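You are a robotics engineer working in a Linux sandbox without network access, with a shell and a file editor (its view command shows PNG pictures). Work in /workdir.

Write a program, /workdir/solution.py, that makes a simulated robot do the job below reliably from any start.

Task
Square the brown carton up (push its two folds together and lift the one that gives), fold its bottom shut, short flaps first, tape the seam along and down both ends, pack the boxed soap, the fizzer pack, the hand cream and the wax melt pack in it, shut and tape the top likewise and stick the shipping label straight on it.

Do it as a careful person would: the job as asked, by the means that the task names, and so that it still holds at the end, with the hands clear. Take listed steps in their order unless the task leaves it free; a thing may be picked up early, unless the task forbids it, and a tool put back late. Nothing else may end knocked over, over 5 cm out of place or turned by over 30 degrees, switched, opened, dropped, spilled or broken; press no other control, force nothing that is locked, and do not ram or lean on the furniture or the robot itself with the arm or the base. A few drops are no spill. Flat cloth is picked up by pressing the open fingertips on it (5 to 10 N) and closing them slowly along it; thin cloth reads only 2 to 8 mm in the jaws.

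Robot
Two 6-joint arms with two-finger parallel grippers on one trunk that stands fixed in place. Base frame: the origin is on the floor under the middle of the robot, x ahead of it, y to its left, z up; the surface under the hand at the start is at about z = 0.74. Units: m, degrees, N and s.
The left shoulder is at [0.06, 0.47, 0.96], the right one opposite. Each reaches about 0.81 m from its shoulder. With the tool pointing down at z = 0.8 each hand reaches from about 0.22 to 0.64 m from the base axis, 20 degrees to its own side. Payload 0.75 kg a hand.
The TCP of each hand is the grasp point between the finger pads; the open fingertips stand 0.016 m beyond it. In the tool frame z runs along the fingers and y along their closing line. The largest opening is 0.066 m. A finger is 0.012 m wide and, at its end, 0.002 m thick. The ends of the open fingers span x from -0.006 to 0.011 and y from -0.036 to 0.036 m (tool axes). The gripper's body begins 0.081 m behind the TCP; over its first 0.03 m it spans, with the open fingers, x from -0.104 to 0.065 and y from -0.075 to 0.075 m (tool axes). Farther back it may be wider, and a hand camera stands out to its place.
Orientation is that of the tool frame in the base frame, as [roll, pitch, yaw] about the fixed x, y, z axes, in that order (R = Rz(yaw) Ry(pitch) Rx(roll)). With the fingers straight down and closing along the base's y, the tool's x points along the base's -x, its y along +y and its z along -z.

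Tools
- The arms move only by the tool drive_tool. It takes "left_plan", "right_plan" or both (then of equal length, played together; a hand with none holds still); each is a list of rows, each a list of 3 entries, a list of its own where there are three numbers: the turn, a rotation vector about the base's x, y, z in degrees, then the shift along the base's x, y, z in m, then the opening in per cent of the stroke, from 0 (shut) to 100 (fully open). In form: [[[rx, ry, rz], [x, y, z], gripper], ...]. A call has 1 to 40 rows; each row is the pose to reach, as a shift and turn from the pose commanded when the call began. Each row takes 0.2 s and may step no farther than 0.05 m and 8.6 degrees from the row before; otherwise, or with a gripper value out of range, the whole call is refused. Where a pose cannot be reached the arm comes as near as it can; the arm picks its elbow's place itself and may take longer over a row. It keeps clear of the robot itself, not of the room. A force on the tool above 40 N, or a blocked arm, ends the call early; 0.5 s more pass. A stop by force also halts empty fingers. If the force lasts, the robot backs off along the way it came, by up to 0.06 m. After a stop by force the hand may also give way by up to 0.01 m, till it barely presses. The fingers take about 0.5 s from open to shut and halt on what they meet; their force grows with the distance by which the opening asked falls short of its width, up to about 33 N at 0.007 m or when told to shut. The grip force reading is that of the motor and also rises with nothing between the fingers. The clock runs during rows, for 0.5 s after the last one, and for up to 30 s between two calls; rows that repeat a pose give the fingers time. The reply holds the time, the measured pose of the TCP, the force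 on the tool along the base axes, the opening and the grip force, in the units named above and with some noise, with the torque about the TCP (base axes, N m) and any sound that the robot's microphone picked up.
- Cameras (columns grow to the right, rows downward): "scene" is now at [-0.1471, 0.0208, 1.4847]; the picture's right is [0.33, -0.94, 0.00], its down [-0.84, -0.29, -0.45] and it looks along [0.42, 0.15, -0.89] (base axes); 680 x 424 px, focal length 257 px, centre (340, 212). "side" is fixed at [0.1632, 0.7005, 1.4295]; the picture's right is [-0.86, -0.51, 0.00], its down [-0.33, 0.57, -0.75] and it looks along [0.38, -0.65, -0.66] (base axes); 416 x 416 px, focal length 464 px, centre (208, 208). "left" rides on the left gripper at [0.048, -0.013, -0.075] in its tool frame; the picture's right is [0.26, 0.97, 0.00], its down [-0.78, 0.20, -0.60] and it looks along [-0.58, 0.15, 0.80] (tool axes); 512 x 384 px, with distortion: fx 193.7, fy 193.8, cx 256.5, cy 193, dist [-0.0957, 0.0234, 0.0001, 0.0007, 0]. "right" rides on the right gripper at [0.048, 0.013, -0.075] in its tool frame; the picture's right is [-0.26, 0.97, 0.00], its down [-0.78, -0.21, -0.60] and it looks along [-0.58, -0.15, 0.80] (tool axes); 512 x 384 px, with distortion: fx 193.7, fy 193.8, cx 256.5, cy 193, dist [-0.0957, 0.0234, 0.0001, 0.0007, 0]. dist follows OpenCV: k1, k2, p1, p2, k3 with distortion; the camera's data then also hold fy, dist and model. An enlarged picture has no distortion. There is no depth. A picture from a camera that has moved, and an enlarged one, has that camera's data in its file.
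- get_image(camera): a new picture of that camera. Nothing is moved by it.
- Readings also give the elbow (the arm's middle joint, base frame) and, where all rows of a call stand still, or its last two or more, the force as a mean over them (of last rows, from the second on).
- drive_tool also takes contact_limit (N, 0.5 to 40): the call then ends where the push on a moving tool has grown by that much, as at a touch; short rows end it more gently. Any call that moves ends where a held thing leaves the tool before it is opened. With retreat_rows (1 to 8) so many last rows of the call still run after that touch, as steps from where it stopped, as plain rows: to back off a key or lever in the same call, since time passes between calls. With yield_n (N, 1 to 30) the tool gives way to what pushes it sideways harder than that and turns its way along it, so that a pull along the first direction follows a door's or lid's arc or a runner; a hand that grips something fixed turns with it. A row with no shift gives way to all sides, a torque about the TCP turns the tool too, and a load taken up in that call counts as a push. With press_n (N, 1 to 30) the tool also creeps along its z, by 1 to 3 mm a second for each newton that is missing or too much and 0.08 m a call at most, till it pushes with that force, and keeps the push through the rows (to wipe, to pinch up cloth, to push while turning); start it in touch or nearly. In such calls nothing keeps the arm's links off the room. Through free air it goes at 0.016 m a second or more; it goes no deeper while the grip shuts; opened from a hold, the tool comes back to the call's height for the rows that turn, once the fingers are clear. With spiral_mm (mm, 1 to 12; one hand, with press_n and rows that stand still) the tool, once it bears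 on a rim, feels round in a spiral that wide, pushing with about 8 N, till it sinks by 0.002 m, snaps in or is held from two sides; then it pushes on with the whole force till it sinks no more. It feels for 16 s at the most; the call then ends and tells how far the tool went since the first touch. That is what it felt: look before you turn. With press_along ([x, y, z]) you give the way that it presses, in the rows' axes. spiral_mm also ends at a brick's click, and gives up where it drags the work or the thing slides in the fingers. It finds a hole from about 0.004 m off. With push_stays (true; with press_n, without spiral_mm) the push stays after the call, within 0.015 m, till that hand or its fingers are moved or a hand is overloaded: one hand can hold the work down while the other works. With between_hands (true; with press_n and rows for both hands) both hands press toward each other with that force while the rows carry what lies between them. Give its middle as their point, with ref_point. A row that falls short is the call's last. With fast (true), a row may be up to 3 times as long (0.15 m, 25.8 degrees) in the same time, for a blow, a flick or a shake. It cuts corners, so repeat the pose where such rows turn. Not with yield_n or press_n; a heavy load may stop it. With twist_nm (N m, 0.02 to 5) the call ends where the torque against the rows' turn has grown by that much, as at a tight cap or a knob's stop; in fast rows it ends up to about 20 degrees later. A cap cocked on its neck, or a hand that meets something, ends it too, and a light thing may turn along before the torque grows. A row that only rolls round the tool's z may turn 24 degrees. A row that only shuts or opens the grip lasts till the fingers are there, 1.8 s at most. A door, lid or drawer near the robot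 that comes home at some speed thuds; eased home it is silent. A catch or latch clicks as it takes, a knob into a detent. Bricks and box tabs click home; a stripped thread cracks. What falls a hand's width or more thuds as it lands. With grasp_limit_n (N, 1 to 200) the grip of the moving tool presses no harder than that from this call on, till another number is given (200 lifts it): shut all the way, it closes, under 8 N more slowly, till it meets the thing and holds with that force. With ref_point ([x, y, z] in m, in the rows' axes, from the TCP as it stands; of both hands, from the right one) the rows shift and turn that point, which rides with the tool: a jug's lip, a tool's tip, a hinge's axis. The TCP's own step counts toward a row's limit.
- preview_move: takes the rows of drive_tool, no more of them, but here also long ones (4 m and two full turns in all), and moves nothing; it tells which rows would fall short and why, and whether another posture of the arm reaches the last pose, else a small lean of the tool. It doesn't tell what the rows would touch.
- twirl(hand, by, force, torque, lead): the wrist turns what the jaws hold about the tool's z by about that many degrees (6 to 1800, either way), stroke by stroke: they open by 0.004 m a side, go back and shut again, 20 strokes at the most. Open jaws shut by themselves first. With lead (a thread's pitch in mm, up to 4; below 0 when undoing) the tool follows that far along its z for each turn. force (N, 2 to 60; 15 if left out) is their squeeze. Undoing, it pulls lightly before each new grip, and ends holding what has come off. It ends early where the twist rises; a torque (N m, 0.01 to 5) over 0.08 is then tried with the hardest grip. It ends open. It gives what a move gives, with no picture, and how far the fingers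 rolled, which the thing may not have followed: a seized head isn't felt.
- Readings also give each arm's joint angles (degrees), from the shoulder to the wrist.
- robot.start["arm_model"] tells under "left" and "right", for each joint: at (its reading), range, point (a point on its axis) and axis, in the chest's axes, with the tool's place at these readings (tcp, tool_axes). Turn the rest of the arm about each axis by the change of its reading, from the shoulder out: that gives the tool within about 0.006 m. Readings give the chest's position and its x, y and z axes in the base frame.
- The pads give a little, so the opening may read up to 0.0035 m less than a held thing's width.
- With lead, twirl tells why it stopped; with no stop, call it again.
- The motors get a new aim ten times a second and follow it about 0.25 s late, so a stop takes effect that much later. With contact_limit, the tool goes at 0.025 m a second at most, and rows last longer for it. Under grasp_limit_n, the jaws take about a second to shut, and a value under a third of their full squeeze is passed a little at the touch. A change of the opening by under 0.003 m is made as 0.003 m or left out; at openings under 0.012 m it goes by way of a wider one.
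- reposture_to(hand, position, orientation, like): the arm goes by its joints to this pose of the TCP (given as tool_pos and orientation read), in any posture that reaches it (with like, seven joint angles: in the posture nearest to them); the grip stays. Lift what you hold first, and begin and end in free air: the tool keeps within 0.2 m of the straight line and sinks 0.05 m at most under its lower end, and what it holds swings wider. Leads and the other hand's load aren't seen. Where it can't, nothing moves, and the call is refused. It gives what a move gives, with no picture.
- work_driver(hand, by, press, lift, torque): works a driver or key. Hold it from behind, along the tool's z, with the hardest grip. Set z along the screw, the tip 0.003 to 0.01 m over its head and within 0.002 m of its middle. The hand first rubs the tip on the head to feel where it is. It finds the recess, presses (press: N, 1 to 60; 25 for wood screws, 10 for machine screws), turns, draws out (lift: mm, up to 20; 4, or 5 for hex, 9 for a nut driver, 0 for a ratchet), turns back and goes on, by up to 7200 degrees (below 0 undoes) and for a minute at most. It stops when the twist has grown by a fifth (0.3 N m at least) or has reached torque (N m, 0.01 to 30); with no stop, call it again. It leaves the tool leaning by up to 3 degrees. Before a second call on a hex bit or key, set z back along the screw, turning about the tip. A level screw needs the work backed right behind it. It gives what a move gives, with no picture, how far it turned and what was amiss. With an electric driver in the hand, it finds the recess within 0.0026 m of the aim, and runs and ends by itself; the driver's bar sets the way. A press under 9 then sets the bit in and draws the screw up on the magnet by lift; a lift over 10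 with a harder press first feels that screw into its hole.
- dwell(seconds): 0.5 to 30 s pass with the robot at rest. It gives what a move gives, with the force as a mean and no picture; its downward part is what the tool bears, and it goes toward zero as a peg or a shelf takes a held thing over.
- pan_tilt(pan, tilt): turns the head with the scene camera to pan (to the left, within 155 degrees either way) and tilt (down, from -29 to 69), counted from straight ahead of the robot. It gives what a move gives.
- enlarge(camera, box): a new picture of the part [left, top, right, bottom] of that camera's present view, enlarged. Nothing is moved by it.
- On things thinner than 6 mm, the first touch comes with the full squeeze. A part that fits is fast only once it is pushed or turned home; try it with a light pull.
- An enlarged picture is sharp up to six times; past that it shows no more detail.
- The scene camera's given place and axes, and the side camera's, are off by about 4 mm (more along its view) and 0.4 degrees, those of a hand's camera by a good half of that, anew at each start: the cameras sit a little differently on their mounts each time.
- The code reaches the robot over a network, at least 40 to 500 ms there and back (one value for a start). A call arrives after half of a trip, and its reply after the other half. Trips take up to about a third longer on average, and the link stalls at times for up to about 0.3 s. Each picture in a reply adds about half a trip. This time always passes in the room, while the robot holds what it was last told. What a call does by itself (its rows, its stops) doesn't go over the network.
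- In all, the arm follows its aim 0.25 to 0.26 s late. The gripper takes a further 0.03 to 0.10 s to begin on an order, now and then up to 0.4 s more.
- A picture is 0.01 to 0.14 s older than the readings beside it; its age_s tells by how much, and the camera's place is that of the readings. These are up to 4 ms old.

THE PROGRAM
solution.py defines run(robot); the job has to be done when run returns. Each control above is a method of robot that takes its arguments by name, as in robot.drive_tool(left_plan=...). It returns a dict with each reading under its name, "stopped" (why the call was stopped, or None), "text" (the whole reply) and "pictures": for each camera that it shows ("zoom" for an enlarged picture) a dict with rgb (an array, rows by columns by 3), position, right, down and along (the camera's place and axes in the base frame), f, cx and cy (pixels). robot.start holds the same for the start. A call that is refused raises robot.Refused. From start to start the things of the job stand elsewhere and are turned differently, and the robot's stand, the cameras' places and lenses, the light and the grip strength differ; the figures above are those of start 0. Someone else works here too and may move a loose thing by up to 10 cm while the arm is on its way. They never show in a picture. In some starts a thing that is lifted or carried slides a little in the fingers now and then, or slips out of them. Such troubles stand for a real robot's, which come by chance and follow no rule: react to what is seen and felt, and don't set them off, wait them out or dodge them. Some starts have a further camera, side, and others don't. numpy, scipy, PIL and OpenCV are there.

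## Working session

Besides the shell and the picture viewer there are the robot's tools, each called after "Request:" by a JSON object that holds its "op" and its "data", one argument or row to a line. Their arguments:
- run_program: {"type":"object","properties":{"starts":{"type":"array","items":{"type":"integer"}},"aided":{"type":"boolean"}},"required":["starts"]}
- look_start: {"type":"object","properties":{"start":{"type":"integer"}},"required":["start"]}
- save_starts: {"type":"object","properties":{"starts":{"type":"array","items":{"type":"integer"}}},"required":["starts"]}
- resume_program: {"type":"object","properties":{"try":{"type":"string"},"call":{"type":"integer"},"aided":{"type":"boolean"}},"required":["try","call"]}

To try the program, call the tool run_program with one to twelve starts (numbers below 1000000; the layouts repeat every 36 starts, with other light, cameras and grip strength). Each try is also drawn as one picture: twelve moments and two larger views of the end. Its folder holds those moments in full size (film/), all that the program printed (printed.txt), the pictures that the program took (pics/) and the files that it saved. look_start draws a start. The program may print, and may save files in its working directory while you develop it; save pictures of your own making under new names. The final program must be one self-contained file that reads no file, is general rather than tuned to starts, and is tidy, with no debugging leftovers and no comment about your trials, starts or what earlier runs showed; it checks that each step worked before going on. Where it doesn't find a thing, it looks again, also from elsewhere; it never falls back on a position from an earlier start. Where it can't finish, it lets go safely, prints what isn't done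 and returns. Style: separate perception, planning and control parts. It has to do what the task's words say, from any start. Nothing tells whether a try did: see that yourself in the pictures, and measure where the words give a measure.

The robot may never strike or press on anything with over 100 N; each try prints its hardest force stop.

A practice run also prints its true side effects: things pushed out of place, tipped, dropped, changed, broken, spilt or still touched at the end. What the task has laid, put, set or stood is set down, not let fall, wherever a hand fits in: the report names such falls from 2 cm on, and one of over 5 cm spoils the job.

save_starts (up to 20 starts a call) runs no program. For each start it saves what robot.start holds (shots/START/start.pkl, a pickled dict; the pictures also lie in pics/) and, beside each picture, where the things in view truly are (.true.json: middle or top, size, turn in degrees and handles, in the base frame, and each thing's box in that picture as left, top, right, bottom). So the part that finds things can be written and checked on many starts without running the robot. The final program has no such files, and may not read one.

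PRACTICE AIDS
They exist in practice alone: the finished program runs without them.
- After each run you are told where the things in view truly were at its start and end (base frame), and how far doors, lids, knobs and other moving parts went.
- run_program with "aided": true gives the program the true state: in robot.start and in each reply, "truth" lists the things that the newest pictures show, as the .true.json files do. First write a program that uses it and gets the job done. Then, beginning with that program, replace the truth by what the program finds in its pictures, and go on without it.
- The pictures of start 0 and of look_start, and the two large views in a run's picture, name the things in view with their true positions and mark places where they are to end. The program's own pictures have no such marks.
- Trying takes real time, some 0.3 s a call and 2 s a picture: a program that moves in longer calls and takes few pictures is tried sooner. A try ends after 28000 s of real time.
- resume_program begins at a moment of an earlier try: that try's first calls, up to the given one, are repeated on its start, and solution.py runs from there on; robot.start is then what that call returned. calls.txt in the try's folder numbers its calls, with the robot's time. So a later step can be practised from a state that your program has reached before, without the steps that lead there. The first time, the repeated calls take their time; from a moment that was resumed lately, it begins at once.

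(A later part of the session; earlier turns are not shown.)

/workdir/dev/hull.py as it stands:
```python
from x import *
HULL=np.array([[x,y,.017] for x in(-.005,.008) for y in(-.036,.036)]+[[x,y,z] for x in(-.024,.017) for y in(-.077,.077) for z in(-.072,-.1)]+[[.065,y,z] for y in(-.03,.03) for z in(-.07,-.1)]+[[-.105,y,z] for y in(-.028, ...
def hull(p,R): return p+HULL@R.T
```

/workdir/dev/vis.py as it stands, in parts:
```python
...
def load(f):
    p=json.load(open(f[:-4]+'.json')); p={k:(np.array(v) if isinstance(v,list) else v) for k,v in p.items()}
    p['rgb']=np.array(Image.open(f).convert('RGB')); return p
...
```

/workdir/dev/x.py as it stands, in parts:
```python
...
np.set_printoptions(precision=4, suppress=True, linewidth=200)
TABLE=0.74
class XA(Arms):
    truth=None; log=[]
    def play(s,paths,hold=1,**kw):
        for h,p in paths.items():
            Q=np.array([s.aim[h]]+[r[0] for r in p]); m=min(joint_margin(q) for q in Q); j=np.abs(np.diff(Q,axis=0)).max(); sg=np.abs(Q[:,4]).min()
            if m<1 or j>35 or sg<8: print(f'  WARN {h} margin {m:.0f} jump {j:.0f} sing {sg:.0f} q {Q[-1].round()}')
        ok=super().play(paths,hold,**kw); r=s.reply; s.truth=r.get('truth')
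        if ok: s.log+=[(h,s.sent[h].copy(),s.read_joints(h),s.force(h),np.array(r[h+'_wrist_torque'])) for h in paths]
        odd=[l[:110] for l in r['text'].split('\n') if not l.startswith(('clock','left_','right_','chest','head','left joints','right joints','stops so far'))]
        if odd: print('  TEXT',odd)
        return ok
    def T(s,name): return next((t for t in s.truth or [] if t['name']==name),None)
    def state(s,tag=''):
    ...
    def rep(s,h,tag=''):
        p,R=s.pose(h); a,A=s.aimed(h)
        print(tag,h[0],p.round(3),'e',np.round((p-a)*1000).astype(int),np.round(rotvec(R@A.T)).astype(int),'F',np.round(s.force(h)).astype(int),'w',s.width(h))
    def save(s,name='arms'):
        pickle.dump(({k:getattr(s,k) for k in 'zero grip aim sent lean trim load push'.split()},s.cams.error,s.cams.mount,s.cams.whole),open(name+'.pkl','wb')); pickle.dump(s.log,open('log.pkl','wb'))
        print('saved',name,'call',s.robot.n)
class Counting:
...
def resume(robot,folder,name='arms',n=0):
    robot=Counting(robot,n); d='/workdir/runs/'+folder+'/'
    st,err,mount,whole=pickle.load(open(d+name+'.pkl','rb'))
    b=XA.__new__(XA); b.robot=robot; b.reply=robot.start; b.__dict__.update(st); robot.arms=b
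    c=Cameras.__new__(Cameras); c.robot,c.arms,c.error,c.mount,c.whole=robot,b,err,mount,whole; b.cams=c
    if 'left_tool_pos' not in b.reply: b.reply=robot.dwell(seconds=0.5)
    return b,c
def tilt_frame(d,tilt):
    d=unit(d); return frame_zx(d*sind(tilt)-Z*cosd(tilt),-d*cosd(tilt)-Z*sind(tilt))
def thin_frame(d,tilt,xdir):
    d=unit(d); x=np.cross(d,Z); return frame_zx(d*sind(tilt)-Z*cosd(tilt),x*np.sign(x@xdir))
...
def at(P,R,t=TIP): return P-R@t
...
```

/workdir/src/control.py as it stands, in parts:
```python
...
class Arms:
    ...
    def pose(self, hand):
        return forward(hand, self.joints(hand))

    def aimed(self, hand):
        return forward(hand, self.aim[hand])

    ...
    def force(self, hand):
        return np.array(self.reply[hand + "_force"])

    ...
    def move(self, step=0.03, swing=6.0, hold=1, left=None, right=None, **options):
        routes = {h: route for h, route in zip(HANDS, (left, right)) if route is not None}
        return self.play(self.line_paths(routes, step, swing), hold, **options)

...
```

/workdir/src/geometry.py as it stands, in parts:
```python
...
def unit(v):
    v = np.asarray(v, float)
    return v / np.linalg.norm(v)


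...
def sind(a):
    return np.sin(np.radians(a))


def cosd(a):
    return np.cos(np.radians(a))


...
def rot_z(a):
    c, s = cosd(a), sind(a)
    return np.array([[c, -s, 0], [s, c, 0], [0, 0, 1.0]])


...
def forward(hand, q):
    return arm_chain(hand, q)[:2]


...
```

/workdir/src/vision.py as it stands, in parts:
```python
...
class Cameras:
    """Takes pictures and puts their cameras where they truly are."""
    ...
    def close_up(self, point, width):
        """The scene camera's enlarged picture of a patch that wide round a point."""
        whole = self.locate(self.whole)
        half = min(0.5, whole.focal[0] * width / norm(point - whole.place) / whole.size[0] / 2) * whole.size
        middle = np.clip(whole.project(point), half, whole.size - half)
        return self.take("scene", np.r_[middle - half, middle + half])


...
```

Request:
{"op": "resume_program", "data": {
  "try": "030_start2",
  "call": 89,
  "aided": true
}}

```text
start 2: the program ran to its end; ended at 188 s after 22 calls; force stops 0; side effects: order carton right is still touched; order carton back is still touched; order carton left is still touched; picture: runs/033_start2/film.png
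truly, at the start (base frame, m): brown carton middle [0.343, 0.183, 0.742], turned -87.0 degrees; boxed soap middle [0.705, 0.406, 0.763], turned 171.0 degrees; brown carton inside top [0.298, 0.18, 0.818], turned -87.0 degrees; fizzer pack middle [0.603, 0.423, 0.767], turned 171.0 degrees; hand cream middle [0.69, 0.325, 0.764], turned 171.0 degrees; wax melt pack middle [0.587, 0.344, 0.761], turned 171.0 degrees; shipping label middle [0.366, -0.224, 0.815], turned -88.0 degrees; pink rosette middle [0.488, 0.524, 0.786], turned -90.0 degrees; brown carton back bottom flap middle [0.262, 0.028, 0.751], turned to 0.0 degrees (shut 90.0, open 0.0); brown carton back wall middle [0.351, 0.033, 0.751], turned to 178.0 degrees (shut 90.0, open 0.0); hat box price card middle [0.562, 0.52, 0.783], turned -90.0 degrees; brown carton back top flap middle [0.44, 0.038, 0.751], turned to 0.0 degrees (shut 90.0, open 0.0); brown carton front bottom flap middle [0.254, 0.178, 0.742], turned to 0.0 degrees (shut 90.0, open 0.0); brown carton left bottom flap middle [0.256, 0.213, 0.748], turned to 0.0 degrees (shut 90.0, open 0.0); greeting card pick middle [0.628, 0.522, 0.805], turned -90.0 degrees; brown carton left wall middle [0.341, 0.218, 0.748], turned to 2.0 degrees (shut 90.0, open 0.0)
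truly, at the end (base frame, m): brown carton middle [0.323, 0.095, 0.742], turned -89.0 degrees; boxed soap middle [0.705, 0.406, 0.763], turned 171.0 degrees; fizzer pack middle [0.603, 0.423, 0.767], turned 171.0 degrees; hand cream middle [0.69, 0.325, 0.764], turned 171.0 degrees; wax melt pack middle [0.587, 0.344, 0.761], turned 171.0 degrees; shipping label middle [0.366, -0.224, 0.815], turned -88.0 degrees; brown carton left wall middle [0.322, 0.172, 0.811], turned to 62.7 degrees (shut 90.0, open 0.0); brown carton back wall middle [0.324, 0.026, 0.879], turned to 117.3 degrees (shut 90.0, open 0.0); brown carton right wall middle [0.325, -0.051, 0.81], turned to 62.7 degrees (shut 90.0, open 0.0); brown carton left top flap middle [0.407, 0.173, 0.811], turned to 0.0 degrees (shut 90.0, open 0.0); brown carton left bottom flap middle [0.237, 0.171, 0.811], turned to -0.0 degrees (shut 90.0, open 0.0); brown carton back bottom flap middle [0.235, 0.025, 0.879], turned to 0.0 degrees (shut 90.0, open 0.0); brown carton right bottom flap middle [0.24, -0.052, 0.809], turned to -0.0 degrees (shut 90.0, open 0.0); brown carton back top flap middle [0.413, 0.027, 0.879], turned to 0.1 degrees (shut 90.0, open 0.0); brown carton right top flap middle [0.41, -0.05, 0.809], turned to -0.0 degrees (shut 90.0, open 0.0); brown carton front bottom flap middle [0.234, 0.094, 0.742], turned to 0.2 degrees (shut 90.0, open 0.0)
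truly, parts that move: brown carton back bottom flap turns from 90 (shut) to 0 (open) degrees: 0 at the start, 0 to 0 on the way, 0 at the end; brown carton back wall turns from 90 (shut) to 0 (open) degrees: 178 at the start, 60.9 to 178 on the way, 117.3 at the end; brown carton back top flap turns from 90 (shut) to 0 (open) degrees: 0 at the start, 0 to 0.1 on the way, 0.1 at the end; brown carton front bottom flap turns from 90 (shut) to 0 (open) degrees: 0 at the start, 0 to 0.3 on the way, 0.2 at the end; brown carton left bottom flap turns from 90 (shut) to 0 (open) degrees: 0 at the start, 0 to 0 on the way, -0 at the end; brown carton left wall turns from 90 (shut) to 0 (open) degrees: 2 at the start, 2 to 119.1 on the way, 62.7 at the end; brown carton right wall turns from 90 (shut) to 0 (open) degrees: 82.1 at the start, 62.7 to 119.1 on the way, 62.7 at the end; brown carton left top flap turns from 90 (shut) to 0 (open) degrees: 0 at the start, 0 to 0 on the way, 0 at the end
(70, 3, 40, 0.011) th 72.5 y [0.16, 0.744] 1 e [-2.  2.] F [-3.  1.  5.] [ 3.  5. -0.]
(75, 3, 48, 0.014, 0.003, 0.02) th 75.8 y [0.143, 0.745] 1 e [1. 1.] F [-3.  2.  2.] [3. 4. 1.]
(88, 3, 48, 0.014, 0.003, 0.04) th 86.8 y [0.127, 0.746] 1 e [ 2. -0.] F [-2.  3.  2.] [-3. -7.  0.]
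(96, 3, 50, 0.018, 0.003, 0.06) th 95.5 y [0.111, 0.747] 3 e [3. 1.] F [-2.  4.  1.] [4. 3. 1.]
saved a96 call 97
(100, 4, 58, 0.03, 0.003, 0.06) th 102.7 y [0.111, 0.752] 6 e [-1.  2.] F [ 1. -0.  1.] [-3. -6.  2.]
(110, 4, 68, 0.045, 0.003, 0.06) th 109.4 y [0.105, 0.742] 0 e [-1.  2.] F [-2.  1.  2.] [-3. -6.  1.]
(120, 4, 72, 0.05, 0.003, 0.06) th 119.1 y [0.106, 0.742] 0 e [-2.  2.] F [-2.  0.  2.] [-0. -4.  0.]
saved a120 call 103
(105, 2, 72, 0.05, 0.003, 0.06) th 104.2 y [0.106, 0.742] 0 e [1. 2.] F [-2.  2.  1.] [ 3.  6. -0.]
(90, 1, 72, 0.05, 0.003, 0.06) th 88.9 y [0.104, 0.742] 0 e [ 1. -0.] F [-1.  1.  2.] [ 4.  5. -1.]
(75, 0, 72, 0.05, 0.003, 0.06) th 75.1 y [0.102, 0.742] 0 e [2. 0.] F [-2.  2.  2.] [ 4.  6. -1.]
(60, 0, 72, 0.05, 0.003, 0.06) th 62.7 y [0.095, 0.742] 0 e [ 3. -1.] F [-2.  3.  2.] [2. 4. 1.]
saved arms call 111
```

```bash
cd /workdir; cat > solution.py <<'E'
import sys; sys.path.insert(0,'/workdir/dev')
from x import *
def run(robot):
    b,c=resume(robot,'033_start2','a120',103)
    c0,ex=np.array([.329,.163,TABLE]),rot_z(-91)@X
    TR=np.array([.0015,-.033,.016]); PL=c0-.11*ex
    def row(th,F,tilt,h,up=.003,sh=0):
        L=tilt_frame(ex,tilt)
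        P=c0+.11*ex+.15*(cosd(th)*ex+sind(th)*Z)+(.0033+up)*Z; d=unit(P-PL-.0035*Z)
        Rr=thin_frame(-ex,12+np.clip(th-20,0,90)/6,-X)
        return (at(PL+h*Z+sh*ex+(h*cosd(th)/sind(th)-.002)*ex,L,np.array([-.005,0,.016])),L,0,F*(d@ex)*ex),(at(P+sh*ex,Rr,TR),Rr,100,-F*d)
    def look(tag):
        c.close_up(c0+.06*Z,.5); t=b.T('brown carton')
        e=[(b.pose(h)[0]-b.aimed(h)[0])[1]*1000 for h in HANDS]
        print(tag,'th',b.T('brown carton left wall')['now'],'y',t['centre'][1:],t['tilt'],'e',np.round(e),'F',b.force('left').round(),b.force('right').round())
    b.reply=robot.dwell(seconds=15); look('held')
    for th in(105,95,85,75,65,55,45):
        l,r=row(max(th,90),0,72,.05,.003,.06); _,r=row(th,0,72,.05,.012,.06)
        b.move(left=[l],right=[r],step=.006,hold=2); look(th)
    p,R=b.aimed('right'); b.move(right=[(p+.03*ex+.03*Z,R)]); look('free')
    b.reply=robot.dwell(seconds=15); look('free')
E
```

```text
(no output)
```

Request:
{"op": "resume_program", "data": {
  "try": "033_start2",
  "call": 103,
  "aided": true
}}

```text
start 2: the program ran to its end; ended at 226 s after 20 calls; force stops 0; side effects: none; picture: runs/034_start2/film.png
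truly, at the start (base frame, m): brown carton middle [0.343, 0.183, 0.742], turned -87.0 degrees; boxed soap middle [0.705, 0.406, 0.763], turned 171.0 degrees; brown carton inside top [0.298, 0.18, 0.818], turned -87.0 degrees; fizzer pack middle [0.603, 0.423, 0.767], turned 171.0 degrees; hand cream middle [0.69, 0.325, 0.764], turned 171.0 degrees; wax melt pack middle [0.587, 0.344, 0.761], turned 171.0 degrees; shipping label middle [0.366, -0.224, 0.815], turned -88.0 degrees; pink rosette middle [0.488, 0.524, 0.786], turned -90.0 degrees; brown carton back bottom flap middle [0.262, 0.028, 0.751], turned to 0.0 degrees (shut 90.0, open 0.0); brown carton back wall middle [0.351, 0.033, 0.751], turned to 178.0 degrees (shut 90.0, open 0.0); hat box price card middle [0.562, 0.52, 0.783], turned -90.0 degrees; brown carton back top flap middle [0.44, 0.038, 0.751], turned to 0.0 degrees (shut 90.0, open 0.0); brown carton front bottom flap middle [0.254, 0.178, 0.742], turned to 0.0 degrees (shut 90.0, open 0.0); brown carton left bottom flap middle [0.256, 0.213, 0.748], turned to 0.0 degrees (shut 90.0, open 0.0); greeting card pick middle [0.628, 0.522, 0.805], turned -90.0 degrees; brown carton left wall middle [0.341, 0.218, 0.748], turned to 2.0 degrees (shut 90.0, open 0.0)
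truly, at the end (base frame, m): brown carton middle [0.323, 0.11, 0.742], turned -89.0 degrees; boxed soap middle [0.705, 0.406, 0.763], turned 171.0 degrees; fizzer pack middle [0.603, 0.423, 0.767], turned 171.0 degrees; hand cream middle [0.69, 0.325, 0.764], turned 171.0 degrees; wax melt pack middle [0.587, 0.344, 0.761], turned 171.0 degrees; shipping label middle [0.366, -0.224, 0.815], turned -88.0 degrees; brown carton left wall middle [0.322, 0.192, 0.813], turned to 66.8 degrees (shut 90.0, open 0.0); brown carton left top flap middle [0.407, 0.194, 0.813], turned to -0.0 degrees (shut 90.0, open 0.0); brown carton left bottom flap middle [0.237, 0.191, 0.813], turned to -0.0 degrees (shut 90.0, open 0.0); brown carton right wall middle [0.326, -0.031, 0.812], turned to 66.8 degrees (shut 90.0, open 0.0); brown carton right bottom flap middle [0.241, -0.033, 0.812], turned to -0.0 degrees (shut 90.0, open 0.0); brown carton front bottom flap middle [0.234, 0.109, 0.742], turned to 0.2 degrees (shut 90.0, open 0.0); brown carton right top flap middle [0.411, -0.03, 0.812], turned to -0.0 degrees (shut 90.0, open 0.0); brown carton back wall middle [0.324, 0.051, 0.883], turned to 113.2 degrees (shut 90.0, open 0.0); label feeder middle [0.392, -0.222, 0.777], turned -88.0 degrees; brown carton back bottom flap middle [0.236, 0.05, 0.883], turned to 0.0 degrees (shut 90.0, open 0.0)
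truly, parts that move: brown carton back bottom flap turns from 90 (shut) to 0 (open) degrees: 0 at the start, 0 to 0 on the way, 0 at the end; brown carton back wall turns from 90 (shut) to 0 (open) degrees: 178 at the start, 60.6 to 178 on the way, 113.2 at the end; brown carton back top flap turns from 90 (shut) to 0 (open) degrees: 0 at the start, 0 to 0.1 on the way, 0.1 at the end; brown carton front bottom flap turns from 90 (shut) to 0 (open) degrees: 0 at the start, 0 to 0.3 on the way, 0.2 at the end; brown carton left bottom flap turns from 90 (shut) to 0 (open) degrees: 0 at the start, 0 to 0 on the way, -0 at the end; brown carton left wall turns from 90 (shut) to 0 (open) degrees: 2 at the start, 2 to 119.4 on the way, 66.8 at the end; brown carton right wall turns from 90 (shut) to 0 (open) degrees: 82.1 at the start, 66.8 to 119.4 on the way, 66.8 at the end; brown carton left top flap turns from 90 (shut) to 0 (open) degrees: 0 at the start, 0 to 0 on the way, -0 at the end
held th 119.4 y [0.106, 0.742] 0 e [-2.  3.] F [-0. -0.  2.] [-1. -4.  2.]
105 th 71.3 y [0.11, 0.742] 0 e [ 2. -2.] F [-0.  0. -0.] [ 2.  4. -1.]
95 th 71.2 y [0.11, 0.742] 0 e [ 2. -1.] F [-2.  0.  2.] [ 3.  6. -1.]
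85 th 71.2 y [0.11, 0.742] 0 e [ 1. -0.] F [-2.  2.  1.] [ 3.  6. -0.]
75 th 71.2 y [0.11, 0.742] 0 e [1. 0.] F [-2.  2.  1.] [ 3.  6. -1.]
65 th 71.2 y [0.11, 0.742] 0 e [1. 1.] F [-1.  1.  0.] [ 3.  5. -1.]
55 th 71.2 y [0.11, 0.742] 0 e [1. 0.] F [-1.  0.  1.] [ 4.  5. -1.]
45 th 67.7 y [0.11, 0.742] 0 e [1. 1.] F [-2.  1.  1.] [2. 2. 2.]
free th 66.8 y [0.11, 0.742] 0 e [1. 0.] F [-1.  1.  1.] [ 3.  4. -1.]
free th 66.8 y [0.11, 0.742] 0 e [ 0. -1.] F [-1.  0.  1.] [ 1.  2. -1.]
```

```bash
cd /workdir; python3 - <<'E'
import sys; sys.path.insert(0,'/workdir/dev')
from x import *
views,tr=pickle.load(open('runs/026_start2/views.pkl','rb'))
cv2.imwrite('/tmp/b.png',cv2.resize(views[0].rgb[...,::-1],None,fx=2,fy=2,interpolation=cv2.INTER_CUBIC))
E
```

```text
(no output)
```

View /tmp/b.png

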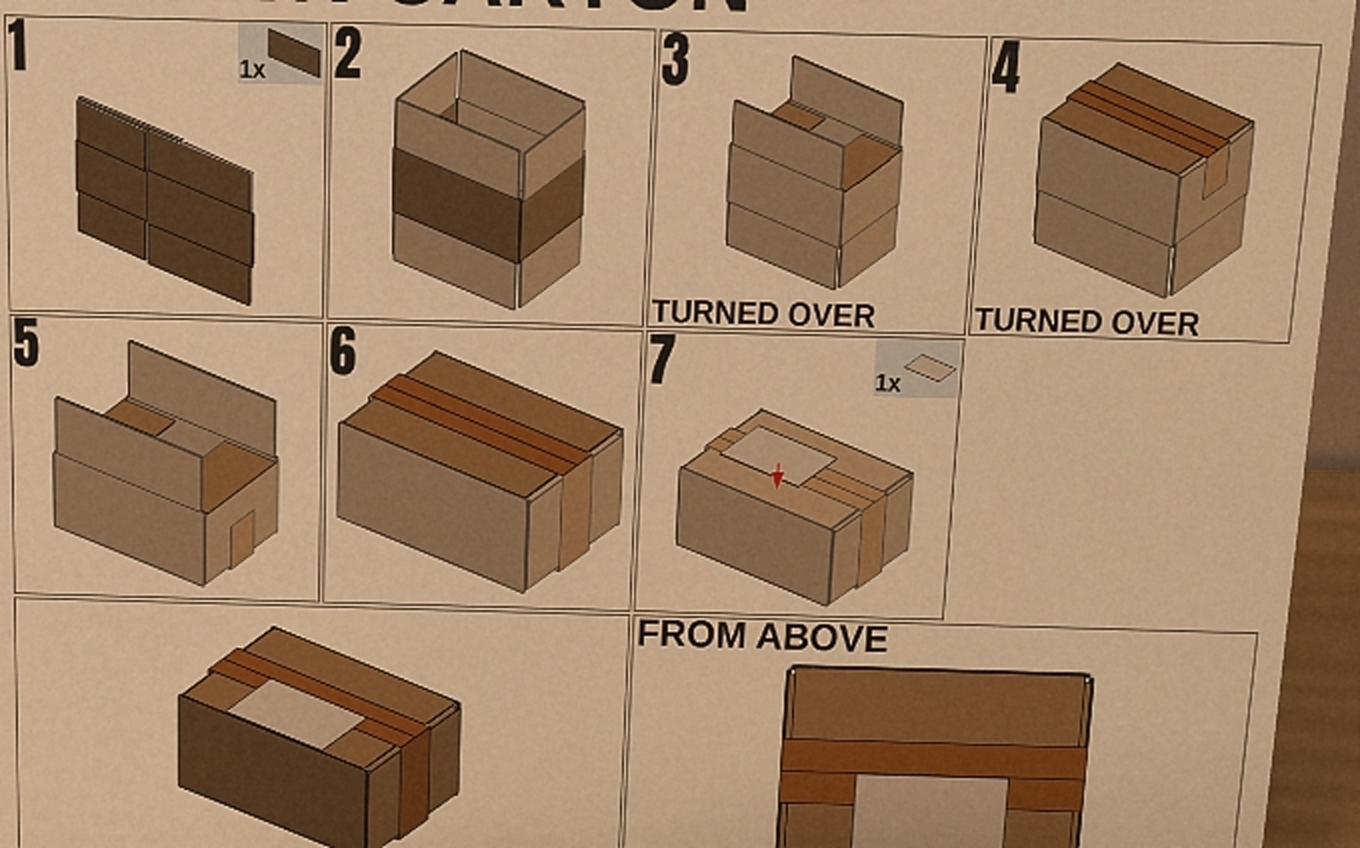

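```bash
cd /workdir; cat > solution.py <<'E'
import sys; sys.path.insert(0,'/workdir/dev')
from x import *
def run(robot):
    b,c=resume(robot,'033_start2','a120',103)
    c0,ex=np.array([.325,.105,TABLE]),rot_z(-90)@X
    TR=np.array([.0015,-.033,.016]); PL=c0-.11*ex
    def row(th,F,tilt=72,h=.05):
        L=tilt_frame(ex,tilt); u=cosd(th)*ex+sind(th)*Z; n=sind(th)*ex-cosd(th)*Z
        P=c0+.11*ex+.135*u+.0035*Z+.0035*n; d=unit(P-PL-h*Z)
        Rr=thin_frame(-ex,28,-X)
        return (at(PL+h*Z+(h*cosd(th)/sind(th)-.002)*ex,L,np.array([-.005,0,.016])),L,0,F*(d@ex)*ex),(at(P,Rr,TR),Rr,100,-F*d)
    def look(tag):
        c.close_up(c0+.06*Z,.5); t=b.T('brown carton')
        e=[(b.pose(h)[0]-b.aimed(h)[0])[1]*1000 for h in HANDS]
        print(tag,'th',b.T('brown carton left wall')['now'],'y',t['centre'][1:],t['tilt'],'e',np.round(e))
    def go(th,F,**k):
        l,r=row(th,F,**k); b.move(left=[l],right=[r],step=.004,hold=2); look((th,F))
    for th in(115,105,97,90,83,76,69): go(th,0)
    go(100,2); go(120,3); go(132,3,tilt=82,h=.055)
    for th in(120,110,100,92,85,78): go(th,0,tilt=82,h=.055)
E
```

```text
(no output)
```

Request:
{"op": "resume_program", "data": {
  "try": "033_start2",
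  "call": 103,
  "aided": true
}}

```text
start 2: the program ran to its end; ended at 216 s after 32 calls; force stops 0; side effects: none; picture: runs/035_start2/film.png
truly, at the start (base frame, m): brown carton middle [0.343, 0.183, 0.742], turned -87.0 degrees; boxed soap middle [0.705, 0.406, 0.763], turned 171.0 degrees; brown carton inside top [0.298, 0.18, 0.818], turned -87.0 degrees; fizzer pack middle [0.603, 0.423, 0.767], turned 171.0 degrees; hand cream middle [0.69, 0.325, 0.764], turned 171.0 degrees; wax melt pack middle [0.587, 0.344, 0.761], turned 171.0 degrees; shipping label middle [0.366, -0.224, 0.815], turned -88.0 degrees; pink rosette middle [0.488, 0.524, 0.786], turned -90.0 degrees; brown carton back bottom flap middle [0.262, 0.028, 0.751], turned to 0.0 degrees (shut 90.0, open 0.0); brown carton back wall middle [0.351, 0.033, 0.751], turned to 178.0 degrees (shut 90.0, open 0.0); hat box price card middle [0.562, 0.52, 0.783], turned -90.0 degrees; brown carton back top flap middle [0.44, 0.038, 0.751], turned to 0.0 degrees (shut 90.0, open 0.0); brown carton front bottom flap middle [0.254, 0.178, 0.742], turned to 0.0 degrees (shut 90.0, open 0.0); brown carton left bottom flap middle [0.256, 0.213, 0.748], turned to 0.0 degrees (shut 90.0, open 0.0); greeting card pick middle [0.628, 0.522, 0.805], turned -90.0 degrees; brown carton left wall middle [0.341, 0.218, 0.748], turned to 2.0 degrees (shut 90.0, open 0.0)
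truly, at the end (base frame, m): brown carton middle [0.322, 0.12, 0.742], turned -90.0 degrees; boxed soap middle [0.705, 0.406, 0.763], turned 171.0 degrees; fizzer pack middle [0.603, 0.423, 0.767], turned 171.0 degrees; hand cream middle [0.69, 0.325, 0.764], turned 171.0 degrees; wax melt pack middle [0.587, 0.344, 0.761], turned 171.0 degrees; shipping label middle [0.366, -0.224, 0.815], turned -88.0 degrees; brown carton left wall middle [0.321, 0.208, 0.815], turned to 71.4 degrees (shut 90.0, open 0.0); brown carton back wall middle [0.322, 0.073, 0.888], turned to 108.6 degrees (shut 90.0, open 0.0); brown carton left top flap middle [0.406, 0.209, 0.815], turned to 0.0 degrees (shut 90.0, open 0.0); brown carton left bottom flap middle [0.236, 0.208, 0.815], turned to -0.0 degrees (shut 90.0, open 0.0); brown carton back top flap middle [0.411, 0.073, 0.888], turned to 0.1 degrees (shut 90.0, open 0.0); brown carton back bottom flap middle [0.233, 0.072, 0.888], turned to 0.1 degrees (shut 90.0, open 0.0); brown carton right wall middle [0.322, -0.015, 0.814], turned to 71.4 degrees (shut 90.0, open 0.0); brown carton front top flap middle [0.41, 0.121, 0.742], turned to 1.0 degrees (shut 90.0, open 0.0); brown carton front bottom flap middle [0.233, 0.12, 0.742], turned to 0.2 degrees (shut 90.0, open 0.0); brown carton right top flap middle [0.407, -0.015, 0.814], turned to -0.0 degrees (shut 90.0, open 0.0)
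truly, parts that move: brown carton back bottom flap turns from 90 (shut) to 0 (open) degrees: 0 at the start, 0 to 0.1 on the way, 0.1 at the end; brown carton back wall turns from 90 (shut) to 0 (open) degrees: 178 at the start, 57 to 178 on the way, 108.6 at the end; brown carton back top flap turns from 90 (shut) to 0 (open) degrees: 0 at the start, 0 to 0.1 on the way, 0.1 at the end; brown carton front bottom flap turns from 90 (shut) to 0 (open) degrees: 0 at the start, 0 to 0.3 on the way, 0.2 at the end; brown carton left bottom flap turns from 90 (shut) to 0 (open) degrees: 0 at the start, 0 to 0 on the way, -0 at the end; brown carton left wall turns from 90 (shut) to 0 (open) degrees: 2 at the start, 2 to 123 on the way, 71.4 at the end; brown carton left top flap turns from 90 (shut) to 0 (open) degrees: 0 at the start, 0 to 0 on the way, 0 at the end; brown carton right wall turns from 90 (shut) to 0 (open) degrees: 119.1 at the start, 71 to 123 on the way, 71.4 at the end
 [   7.   40.  135.   95.   71. -174.]
(105, 0) th 104.2 y [0.106, 0.742] 0 e [1. 6.]
  WARN left margin 1 jump 0 sing 71 q [   9.   40.  134.   97.   71. -174.]
(97, 0) th 97.1 y [0.106, 0.742] 0 e [0. 6.]
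  WARN left margin 1 jump 0 sing 71 q [  10.   40.  134.   98.   71. -174.]
(90, 0) th 90.6 y [0.106, 0.742] 0 e [2. 6.]
  WARN left margin 1 jump 0 sing 71 q [  11.   40.  134.   99.   71. -174.]
(83, 0) th 84.1 y [0.106, 0.742] 0 e [3. 6.]
(76, 0) th 77.5 y [0.106, 0.742] 0 e [4. 5.]
(69, 0) th 71.0 y [0.106, 0.742] 0 e [6. 4.]
  WARN left margin 1 jump 0 sing 71 q [   8.   40.  134.   96.   71. -174.]
(100, 2) th 100.5 y [0.105, 0.742] 0 e [-0.  8.]
  WARN left margin 0 jump 0 sing 71 q [   4.   40.  135.   92.   72. -175.]
(120, 3) th 119.0 y [0.105, 0.742] 0 e [-2.  8.]
  WARN left margin -4 jump 1 sing 72 q [  -2.   47.  132.   87.   82. -179.]
  TEXT ['left hand out of reach, approached as far as the arm can: row 4 (row 4: joint 6 at its end (1 is at the should']
(132, 3) th 123.0 y [0.105, 0.742] 0 e [0. 0.]
  WARN left margin -4 jump 2 sing 74 q [   1.   47.  132.   91.   82. -179.]
  TEXT ['left hand out of reach, approached as far as the arm can: row 6 (row 6: joint 6 at its end (1 is at the should']
(120, 0) th 120.1 y [0.104, 0.742] 0 e [0. 0.]
  WARN left margin -4 jump 1 sing 76 q [   4.   47.  132.   94.   82. -179.]
  TEXT ['left hand out of reach, approached as far as the arm can: row 7 (row 7: joint 6 at its end (1 is at the should']
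(110, 0) th 108.3 y [0.116, 0.742] 0 e [0. 0.]
  WARN left margin -4 jump 1 sing 77 q [   6.   47.  132.   96.   82. -179.]
  TEXT ['left hand out of reach, approached as far as the arm can: row 6 (row 6: joint 6 at its end (1 is at the should']
(100, 0) th 90.5 y [0.12, 0.742] 0 e [0. 0.]
  WARN left margin -4 jump 0 sing 78 q [   8.   47.  132.   98.   82. -179.]
  TEXT ['left hand out of reach, approached as far as the arm can: row 7 (row 7: joint 6 at its end (1 is at the should']
(92, 0) th 71.4 y [0.12, 0.742] 0 e [0. 0.]
  WARN left margin -4 jump 0 sing 79 q [   9.   47.  131.   99.   82. -179.]
  TEXT ['left hand out of reach, approached as far as the arm can: row 8 (row 8: joint 6 at its end (1 is at the should']
(85, 0) th 71.4 y [0.12, 0.742] 0 e [0. 0.]
  WARN left margin -3 jump 0 sing 80 q [  11.   47.  131.  100.   82. -178.]
  TEXT ['left hand out of reach, approached as far as the arm can: row 10 (row 10: joint 6 at its end (1 is at the shou']
(78, 0) th 71.4 y [0.12, 0.742] 0 e [0. 0.]
```

```bash
cd /workdir; cat > solution.py <<'E'
import sys; sys.path.insert(0,'/workdir/dev')
from x import *
def run(robot):
    b,c=resume(robot,'033_start2','a96',97)
    c0,ex=np.array([.325,.105,TABLE]),rot_z(-90)@X
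    TR=np.array([.0015,-.033,.016]); PL=c0-.11*ex
    def row(th,F,tilt=72,h=.05,r=.130,thl=None):
        L=tilt_frame(ex,tilt)@rot_z(25); u=cosd(th)*ex+sind(th)*Z; n=sind(th)*ex-cosd(th)*Z
        P=c0+.11*ex+r*u+.0035*Z+.0035*n; d=unit(P-PL-h*Z)
        Rr=thin_frame(-ex,28+max(0,th-110)/2,-X); t=thl or th
        return (at(PL+h*Z+((h-.0035)*cosd(t)-.0035)/sind(t)*ex,L,np.array([-.005,0,.016])),L,0,F*(d@ex)*ex),(at(P,Rr,TR),Rr,100,-F*d)
    def look(tag):
        c.close_up(c0+.06*Z,.5); t=b.T('brown carton')
        print(tag,'th',b.T('brown carton left wall')['now'],'y',t and t['centre'][1:],t and t['tilt'])
    def go(ths,F,**k):
        l,r=zip(*[row(th,F,**k) for th in ths]); b.move(left=l,right=r,step=.004,hold=2); look((ths[-1],F))
    go([90],0,tilt=55,h=.025,r=.145); go([85],0,tilt=68,h=.04,r=.135)
    for th in(75,65,55,45): go([th],0,tilt=68,h=.04)
    for over,tilt,h in((107,68,.04),(135,80,.055),(148,88,.06)):
        go(np.arange(55,over+1,4)[-12:],2,tilt=tilt,h=h)
        go(np.arange(over,over-36,-5),0,tilt=tilt,h=h)
        for th in(over-45,over-55,over-65): go([th],0,tilt=tilt,h=h)
E
```

```text
(no output)
```

Request:
{"op": "resume_program", "data": {
  "try": "033_start2",
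  "call": 97,
  "aided": true
}}

```text
start 2: the program ran to its end; ended at 203 s after 42 calls; force stops 0; side effects: none; picture: runs/036_start2/film.png
truly, at the start (base frame, m): brown carton middle [0.343, 0.183, 0.742], turned -87.0 degrees; boxed soap middle [0.705, 0.406, 0.763], turned 171.0 degrees; brown carton inside top [0.298, 0.18, 0.818], turned -87.0 degrees; fizzer pack middle [0.603, 0.423, 0.767], turned 171.0 degrees; hand cream middle [0.69, 0.325, 0.764], turned 171.0 degrees; wax melt pack middle [0.587, 0.344, 0.761], turned 171.0 degrees; shipping label middle [0.366, -0.224, 0.815], turned -88.0 degrees; pink rosette middle [0.488, 0.524, 0.786], turned -90.0 degrees; brown carton back bottom flap middle [0.262, 0.028, 0.751], turned to 0.0 degrees (shut 90.0, open 0.0); brown carton back wall middle [0.351, 0.033, 0.751], turned to 178.0 degrees (shut 90.0, open 0.0); hat box price card middle [0.562, 0.52, 0.783], turned -90.0 degrees; brown carton back top flap middle [0.44, 0.038, 0.751], turned to 0.0 degrees (shut 90.0, open 0.0); brown carton front bottom flap middle [0.254, 0.178, 0.742], turned to 0.0 degrees (shut 90.0, open 0.0); brown carton left bottom flap middle [0.256, 0.213, 0.748], turned to 0.0 degrees (shut 90.0, open 0.0); greeting card pick middle [0.628, 0.522, 0.805], turned -90.0 degrees; brown carton left wall middle [0.341, 0.218, 0.748], turned to 2.0 degrees (shut 90.0, open 0.0)
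truly, at the end (base frame, m): brown carton middle [0.314, 0.09, 0.742], turned -91.0 degrees; boxed soap middle [0.705, 0.406, 0.763], turned 171.0 degrees; brown carton inside top [0.269, 0.091, 0.818], turned -91.0 degrees; fizzer pack middle [0.603, 0.423, 0.767], turned 171.0 degrees; hand cream middle [0.69, 0.325, 0.764], turned 171.0 degrees; wax melt pack middle [0.587, 0.344, 0.761], turned 171.0 degrees; shipping label middle [0.366, -0.224, 0.815], turned -88.0 degrees; brown carton left wall middle [0.315, 0.143, 0.793], turned to 39.6 degrees (shut 90.0, open 0.0); brown carton left top flap middle [0.4, 0.141, 0.793], turned to 0.0 degrees (shut 90.0, open 0.0); brown carton left bottom flap middle [0.23, 0.145, 0.793], turned to 0.0 degrees (shut 90.0, open 0.0); brown carton back wall middle [0.311, -0.026, 0.841], turned to 140.4 degrees (shut 90.0, open 0.0); brown carton back top flap middle [0.4, -0.028, 0.841], turned to 0.0 degrees (shut 90.0, open 0.0); brown carton back bottom flap middle [0.222, -0.023, 0.841], turned to 0.0 degrees (shut 90.0, open 0.0); brown carton front top flap middle [0.402, 0.088, 0.742], turned to 0.8 degrees (shut 90.0, open 0.0); brown carton front bottom flap middle [0.225, 0.092, 0.742], turned to 0.7 degrees (shut 90.0, open 0.0); brown carton right top flap middle [0.394, -0.081, 0.79], turned to -0.0 degrees (shut 90.0, open 0.0)
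truly, parts that move: brown carton back bottom flap turns from 90 (shut) to 0 (open) degrees: 0 at the start, 0 to 0 on the way, 0 at the end; brown carton back wall turns from 90 (shut) to 0 (open) degrees: 178 at the start, 84.5 to 178 on the way, 140.4 at the end; brown carton back top flap turns from 90 (shut) to 0 (open) degrees: 0 at the start, 0 to 0 on the way, 0 at the end; brown carton front bottom flap turns from 90 (shut) to 0 (open) degrees: 0 at the start, 0 to 0.7 on the way, 0.7 at the end; brown carton left bottom flap turns from 90 (shut) to 0 (open) degrees: 0 at the start, 0 to 0 on the way, 0 at the end; brown carton left wall turns from 90 (shut) to 0 (open) degrees: 2 at the start, 2 to 95.5 on the way, 39.6 at the end; brown carton right wall turns from 90 (shut) to 0 (open) degrees: 82.1 at the start, 39.6 to 95.5 on the way, 39.6 at the end; brown carton left top flap turns from 90 (shut) to 0 (open) degrees: 0 at the start, 0 to 0 on the way, 0 at the end
6. 164.]
  TEXT ['left hand out of reach, approached as far as the arm can: row 4 (row 4: joint 6 at its end (1 is at the should']
(42, 0) th 39.6 y [0.09, 0.742] 0
  WARN left margin -4 jump 358 sing 57 q [ -3.  45. 132.  86.  80. 157.]
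  TEXT ['left hand out of reach, approached as far as the arm can: row 4 (row 4: joint 6 at its end (1 is at the should']
(np.int64(135), 2) th 39.6 y [0.09, 0.742] 0
  WARN left margin -5 jump 359 sing 59 q [  6.  45. 132.  96.  80. 157.]
  TEXT ['left hand out of reach, approached as far as the arm can: row 4 (row 4: joint 6 at its end (1 is at the should']
(np.int64(100), 0) th 39.6 y [0.09, 0.742] 0
  WARN left margin -4 jump 358 sing 59 q [  8.  45. 132.  98.  80. 158.]
  TEXT ['left hand out of reach, approached as far as the arm can: row 3 (row 3: joint 6 at its end (1 is at the should']
(90, 0) th 39.6 y [0.09, 0.742] 0
  WARN left margin -4 jump 358 sing 60 q [ 10.  45. 132.  99.  80. 158.]
  TEXT ['left hand out of reach, approached as far as the arm can: row 2 (row 2: joint 6 at its end (1 is at the should']
(80, 0) th 39.6 y [0.09, 0.742] 0
  WARN left margin -5 jump 358 sing 61 q [ 12.  45. 131. 101.  79. 158.]
  TEXT ['left hand out of reach, approached as far as the arm can: row 2 (row 2: joint 6 at its end (1 is at the should']
(70, 0) th 39.6 y [0.09, 0.742] 0
  WARN left margin -4 jump 358 sing 61 q [-12.  51. 129.  78.  88. 155.]
  TEXT ['left hand out of reach, approached as far as the arm can: row 3 (row 3: joint 6 at its end (1 is at the should']
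(np.int64(147), 2) th 39.6 y [0.09, 0.742] 0
  WARN left margin -5 jump 359 sing 62 q [  2.  51. 130.  92.  88. 154.]
  TEXT ['left hand out of reach, approached as far as the arm can: row 3 (row 3: joint 6 at its end (1 is at the should']
(np.int64(113), 0) th 39.6 y [0.09, 0.742] 0
  WARN left margin -4 jump 358 sing 63 q [  5.  51. 130.  95.  88. 155.]
  TEXT ['left hand out of reach, approached as far as the arm can: row 3 (row 3: joint 6 at its end (1 is at the should']
(103, 0) th 39.6 y [0.09, 0.742] 0
  WARN left margin -4 jump 358 sing 64 q [  7.  51. 129.  97.  88. 155.]
  TEXT ['left hand out of reach, approached as far as the arm can: row 3 (row 3: joint 6 at its end (1 is at the should']
(93, 0) th 39.6 y [0.09, 0.742] 0
  WARN left margin -5 jump 358 sing 64 q [  9.  51. 129.  99.  88. 155.]
  TEXT ['left hand out of reach, approached as far as the arm can: row 3 (row 3: joint 6 at its end (1 is at the should']
(83, 0) th 39.6 y [0.09, 0.742] 0
```

```bash
cd /workdir; python3 - <<'E'
s=open('dev/x.py').read()
s=s.replace("""            if m<1 or j>35 or sg<8: print(f'  WARN {h} margin {m:.0f} jump {j:.0f} sing {sg:.0f} q {Q[-1].round()}')
""","""            if m<2 or j>35 or sg<8:
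                print(f'  WARN {h} margin {m:.0f} jump {j:.0f} sing {sg:.0f} q {Q[-1].round()}')
                if (m<0 or j>90) and not DRY: raise SystemExit
            if DRY:
                low=min(hull(*forward(h,q))[:,2].min() for q in Q)
                if low<TABLE-.002: print(f'  LOW {h} {low:.3f}')
""")
s=s.replace("TABLE=0.74\n","""TABLE=0.74
DRY=bool(os.environ.get('DRY'))
HULL=np.array([[x,y,z] for x in(-.024,.017) for y in(-.077,.077) for z in(-.072,-.1)]+[[.065,y,z] for y in(-.02,.02) for z in(-.07,-.1)]+[[-.105,y,z] for y in(-.028,.028) for z in(-.095,-.14)]+[[x,y,-.2] for x in(-.03,.03) for y in(-.03,.03)])
def hull(p,R): return p+HULL@R.T
""")
s=s.replace("""    if 'left_tool_pos' not in b.reply""","""    if DRY: robot.r.arms=b; robot.r.pose={h:forward(h,b.sent[h]) for h in HANDS}; robot.r.q=dict(b.sent); b.reply=robot.r.dwell()
    if 'left_tool_pos' not in b.reply""")
s=s.replace("    def save(s,name='arms'):\n","    def save(s,name='arms'):\n        if DRY: return\n")
s=s.replace("    def T(s,name): return next((t for t in s.truth or [] if t['name']==name),None)","    def T(s,name): return dict(now=90,centre=[.32,.1,.742],yaw=-90,tilt=0) if DRY else next((t for t in s.truth or [] if t['name']==name),None)")
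open('dev/x.py','w').write(s)
E
rm dev/hull.py; cat > dry.py <<'E'
"""kinematic dry run of solution.py (no physics)"""
import os,sys; os.environ['DRY']='1'; sys.path.insert(0,'/workdir/dev')
from x import *
class Fake:
    class Refused(Exception): pass
    start={}
    def dwell(s,**k):
        r=dict(stopped=None,text='clock',clock=0)
        for h in HANDS:
            q=s.arms.aim[h]-s.arms.zero[h]; p,R=forward(h,q)
            r.update({h+'_tool_pos':p,h+'_orientation':Rotation.from_matrix(R).as_euler('xyz',degrees=True),h+'_joint angles':np.insert(q,2,0),h+'_force':np.zeros(3),h+'_wrist_torque':np.zeros(3),h+'_grip_width':s.arms.grip[h]*.00066})
        return r
    def drive_tool(s,**k): return s.dwell()
XA.pose=XA.aimed; XA.settle=lambda *a,**k:None; XA.rep=lambda *a,**k:None; XA.state=lambda *a,**k:None
Cameras.close_up=Cameras.take=lambda *a,**k:None
import solution; solution.run(Fake())
E
sed -i 's/rot_z(25)/rot_z(-25)/; s/look((ths\[-1\],F))/look(f"{ths[-1]} {F}")/' solution.py; python3 dry.py | grep -v " th "
```

```text
  LOW left 0.731
  LOW left 0.731
  LOW left 0.731
  LOW left 0.731
  LOW left 0.731
```

```bash
cd /workdir; sed -i 's/(148,88,.06)/(146,82,.065)/; s/(135,80,.055)/(135,78,.058)/; s/(107,68,.04)/(107,68,.042)/' solution.py; python3 dry.py | grep -v " th "
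```

```text
(no output)
```

Request:
{"op": "resume_program", "data": {
  "try": "033_start2",
  "call": 97,
  "aided": true
}}

```text
start 2: the program ran to its end; ended at 259 s after 45 calls; force stops 0; side effects: order carton right is still touched; picture: runs/037_start2/film.png
truly, at the start (base frame, m): brown carton middle [0.343, 0.183, 0.742], turned -87.0 degrees; boxed soap middle [0.705, 0.406, 0.763], turned 171.0 degrees; brown carton inside top [0.298, 0.18, 0.818], turned -87.0 degrees; fizzer pack middle [0.603, 0.423, 0.767], turned 171.0 degrees; hand cream middle [0.69, 0.325, 0.764], turned 171.0 degrees; wax melt pack middle [0.587, 0.344, 0.761], turned 171.0 degrees; shipping label middle [0.366, -0.224, 0.815], turned -88.0 degrees; pink rosette middle [0.488, 0.524, 0.786], turned -90.0 degrees; brown carton back bottom flap middle [0.262, 0.028, 0.751], turned to 0.0 degrees (shut 90.0, open 0.0); brown carton back wall middle [0.351, 0.033, 0.751], turned to 178.0 degrees (shut 90.0, open 0.0); hat box price card middle [0.562, 0.52, 0.783], turned -90.0 degrees; brown carton back top flap middle [0.44, 0.038, 0.751], turned to 0.0 degrees (shut 90.0, open 0.0); brown carton front bottom flap middle [0.254, 0.178, 0.742], turned to 0.0 degrees (shut 90.0, open 0.0); brown carton left bottom flap middle [0.256, 0.213, 0.748], turned to 0.0 degrees (shut 90.0, open 0.0); greeting card pick middle [0.628, 0.522, 0.805], turned -90.0 degrees; brown carton left wall middle [0.341, 0.218, 0.748], turned to 2.0 degrees (shut 90.0, open 0.0)
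truly, at the end (base frame, m): brown carton middle [0.332, 0.077, 0.742], turned -90.0 degrees; boxed soap middle [0.705, 0.406, 0.763], turned 171.0 degrees; fizzer pack middle [0.603, 0.423, 0.767], turned 171.0 degrees; hand cream middle [0.69, 0.325, 0.764], turned 171.0 degrees; wax melt pack middle [0.587, 0.344, 0.761], turned 171.0 degrees; shipping label middle [0.366, -0.224, 0.815], turned -88.0 degrees; brown carton left wall middle [0.331, 0.196, 0.818], turned to 95.6 degrees (shut 90.0, open 0.0); brown carton left bottom flap middle [0.246, 0.196, 0.818], turned to -0.0 degrees (shut 90.0, open 0.0); brown carton back wall middle [0.332, 0.092, 0.895], turned to 84.4 degrees (shut 90.0, open 0.0); brown carton left top flap middle [0.416, 0.197, 0.818], turned to -0.0 degrees (shut 90.0, open 0.0); brown carton right wall middle [0.333, -0.027, 0.819], turned to 95.6 degrees (shut 90.0, open 0.0); brown carton back bottom flap middle [0.243, 0.091, 0.895], turned to 0.1 degrees (shut 90.0, open 0.0); brown carton right bottom flap middle [0.248, -0.028, 0.818], turned to -0.0 degrees (shut 90.0, open 0.0); brown carton back top flap middle [0.42, 0.093, 0.895], turned to 0.1 degrees (shut 90.0, open 0.0); brown carton right top flap middle [0.418, -0.027, 0.818], turned to -0.0 degrees (shut 90.0, open 0.0); brown carton front bottom flap middle [0.243, 0.076, 0.742], turned to 0.2 degrees (shut 90.0, open 0.0)
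truly, parts that move: brown carton back bottom flap turns from 90 (shut) to 0 (open) degrees: 0 at the start, 0 to 0.1 on the way, 0.1 at the end; brown carton back wall turns from 90 (shut) to 0 (open) degrees: 178 at the start, 45 to 178 on the way, 84.4 at the end; brown carton back top flap turns from 90 (shut) to 0 (open) degrees: 0 at the start, 0 to 0.1 on the way, 0.1 at the end; brown carton front bottom flap turns from 90 (shut) to 0 (open) degrees: 0 at the start, 0 to 0.3 on the way, 0.2 at the end; brown carton left bottom flap turns from 90 (shut) to 0 (open) degrees: 0 at the start, 0 to 0 on the way, -0 at the end; brown carton left wall turns from 90 (shut) to 0 (open) degrees: 2 at the start, 2 to 135 on the way, 95.6 at the end; brown carton right wall turns from 90 (shut) to 0 (open) degrees: 95.5 at the start, 37.5 to 135 on the way, 95.6 at the end; brown carton left top flap turns from 90 (shut) to 0 (open) degrees: 0 at the start, 0 to 0 on the way, -0 at the end
90 0 th 87.4 y [0.108, 0.742] 0
85 0 th 84.2 y [0.108, 0.742] 0
75 0 th 76.2 y [0.108, 0.742] 0
65 0 th 66.6 y [0.109, 0.742] 0
55 0 th 53.0 y [0.11, 0.742] 0
45 0 th 41.6 y [0.11, 0.742] 0
107 2 th 103.7 y [0.111, 0.742] 0
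72 0 th 70.1 y [0.111, 0.742] 0
62 0 th 59.3 y [0.111, 0.742] 0
52 0 th 47.7 y [0.111, 0.742] 0
42 0 th 37.5 y [0.111, 0.742] 0
135 2 th 135.0 y [0.094, 0.742] 0
100 0 th 109.4 y [0.08, 0.742] 0
90 0 th 100.9 y [0.08, 0.742] 0
80 0 th 92.8 y [0.08, 0.742] 0
70 0 th 85.4 y [0.08, 0.742] 0
143 2 th 135.0 y [0.108, 0.742] 0
111 0 th 120.2 y [0.077, 0.742] 0
101 0 th 111.6 y [0.077, 0.742] 0
91 0 th 103.5 y [0.077, 0.742] 0
81 0 th 95.7 y [0.077, 0.742] 0
```

```bash
cd /workdir; cat > solution.py <<'E'
import sys; sys.path.insert(0,'/workdir/dev')
from x import *
def run(robot):
    b,c=resume(robot,'033_start2','a96',97)
    c0,ex=np.array([.325,.110,TABLE]),rot_z(-90)@X
    TR=np.array([.0015,-.033,.016]); PL=c0-.11*ex
    def row(th,V,H,up=0):
        u=cosd(th)*ex+sind(th)*Z; n=sind(th)*ex-cosd(th)*Z
        r=.15-(.0275-.0035*cosd(th))/sind(th)
        P=c0+.11*ex+r*u+.0035*Z+.0035*n+up*Z; Rr=thin_frame(-ex,28,-X)
        return (at(P,Rr,TR),Rr,100,-V*Z-H*ex)
    def look(tag):
        c.close_up(c0+.06*Z,.5); t=b.T('brown carton')
        print(tag,'th',b.T('brown carton left wall')['now'],'y',t and t['centre'][1:],t and t['tilt']); b.rep('right')
    p,R=b.aimed('left')
    b.move(right=[row(97,2,2),row(98,8,2)],step=.004); look('press')
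    b.move(left=[(p,R,0,0*Z),(p-.05*ex+.005*Z,R),(p-.12*ex+.04*Z,R)],step=.015); look('left off')
    for over in(118,127,134):
        b.move(right=[row(t,8,2) for t in np.arange(100,over+1,3)],step=.006,hold=2); look(over)
        b.move(right=[row(t,0,0,up) for t,up in[(over-5,0),(over-15,.002),(over-25,.005),(90,.008)]],step=.006,hold=2); look('90')
        p,R=b.aimed('right'); b.move(right=[(p+.06*ex,R)],step=.006,hold=2); look('free')
        th=b.T('brown carton left wall')['now']; t=b.T('brown carton')
        if t and not DRY: c0=np.r_[t['centre'][:2],TABLE]
        if over<134:
            b.move(right=[row(th,0,0,.003),row(th,8,3)]+[row(t,10,4) for t in np.arange(th+3,100,3)],step=.006,hold=2); look('again')
    b.save()
E
python3 dry.py | grep -v " th "
```

```text
(no output)
```

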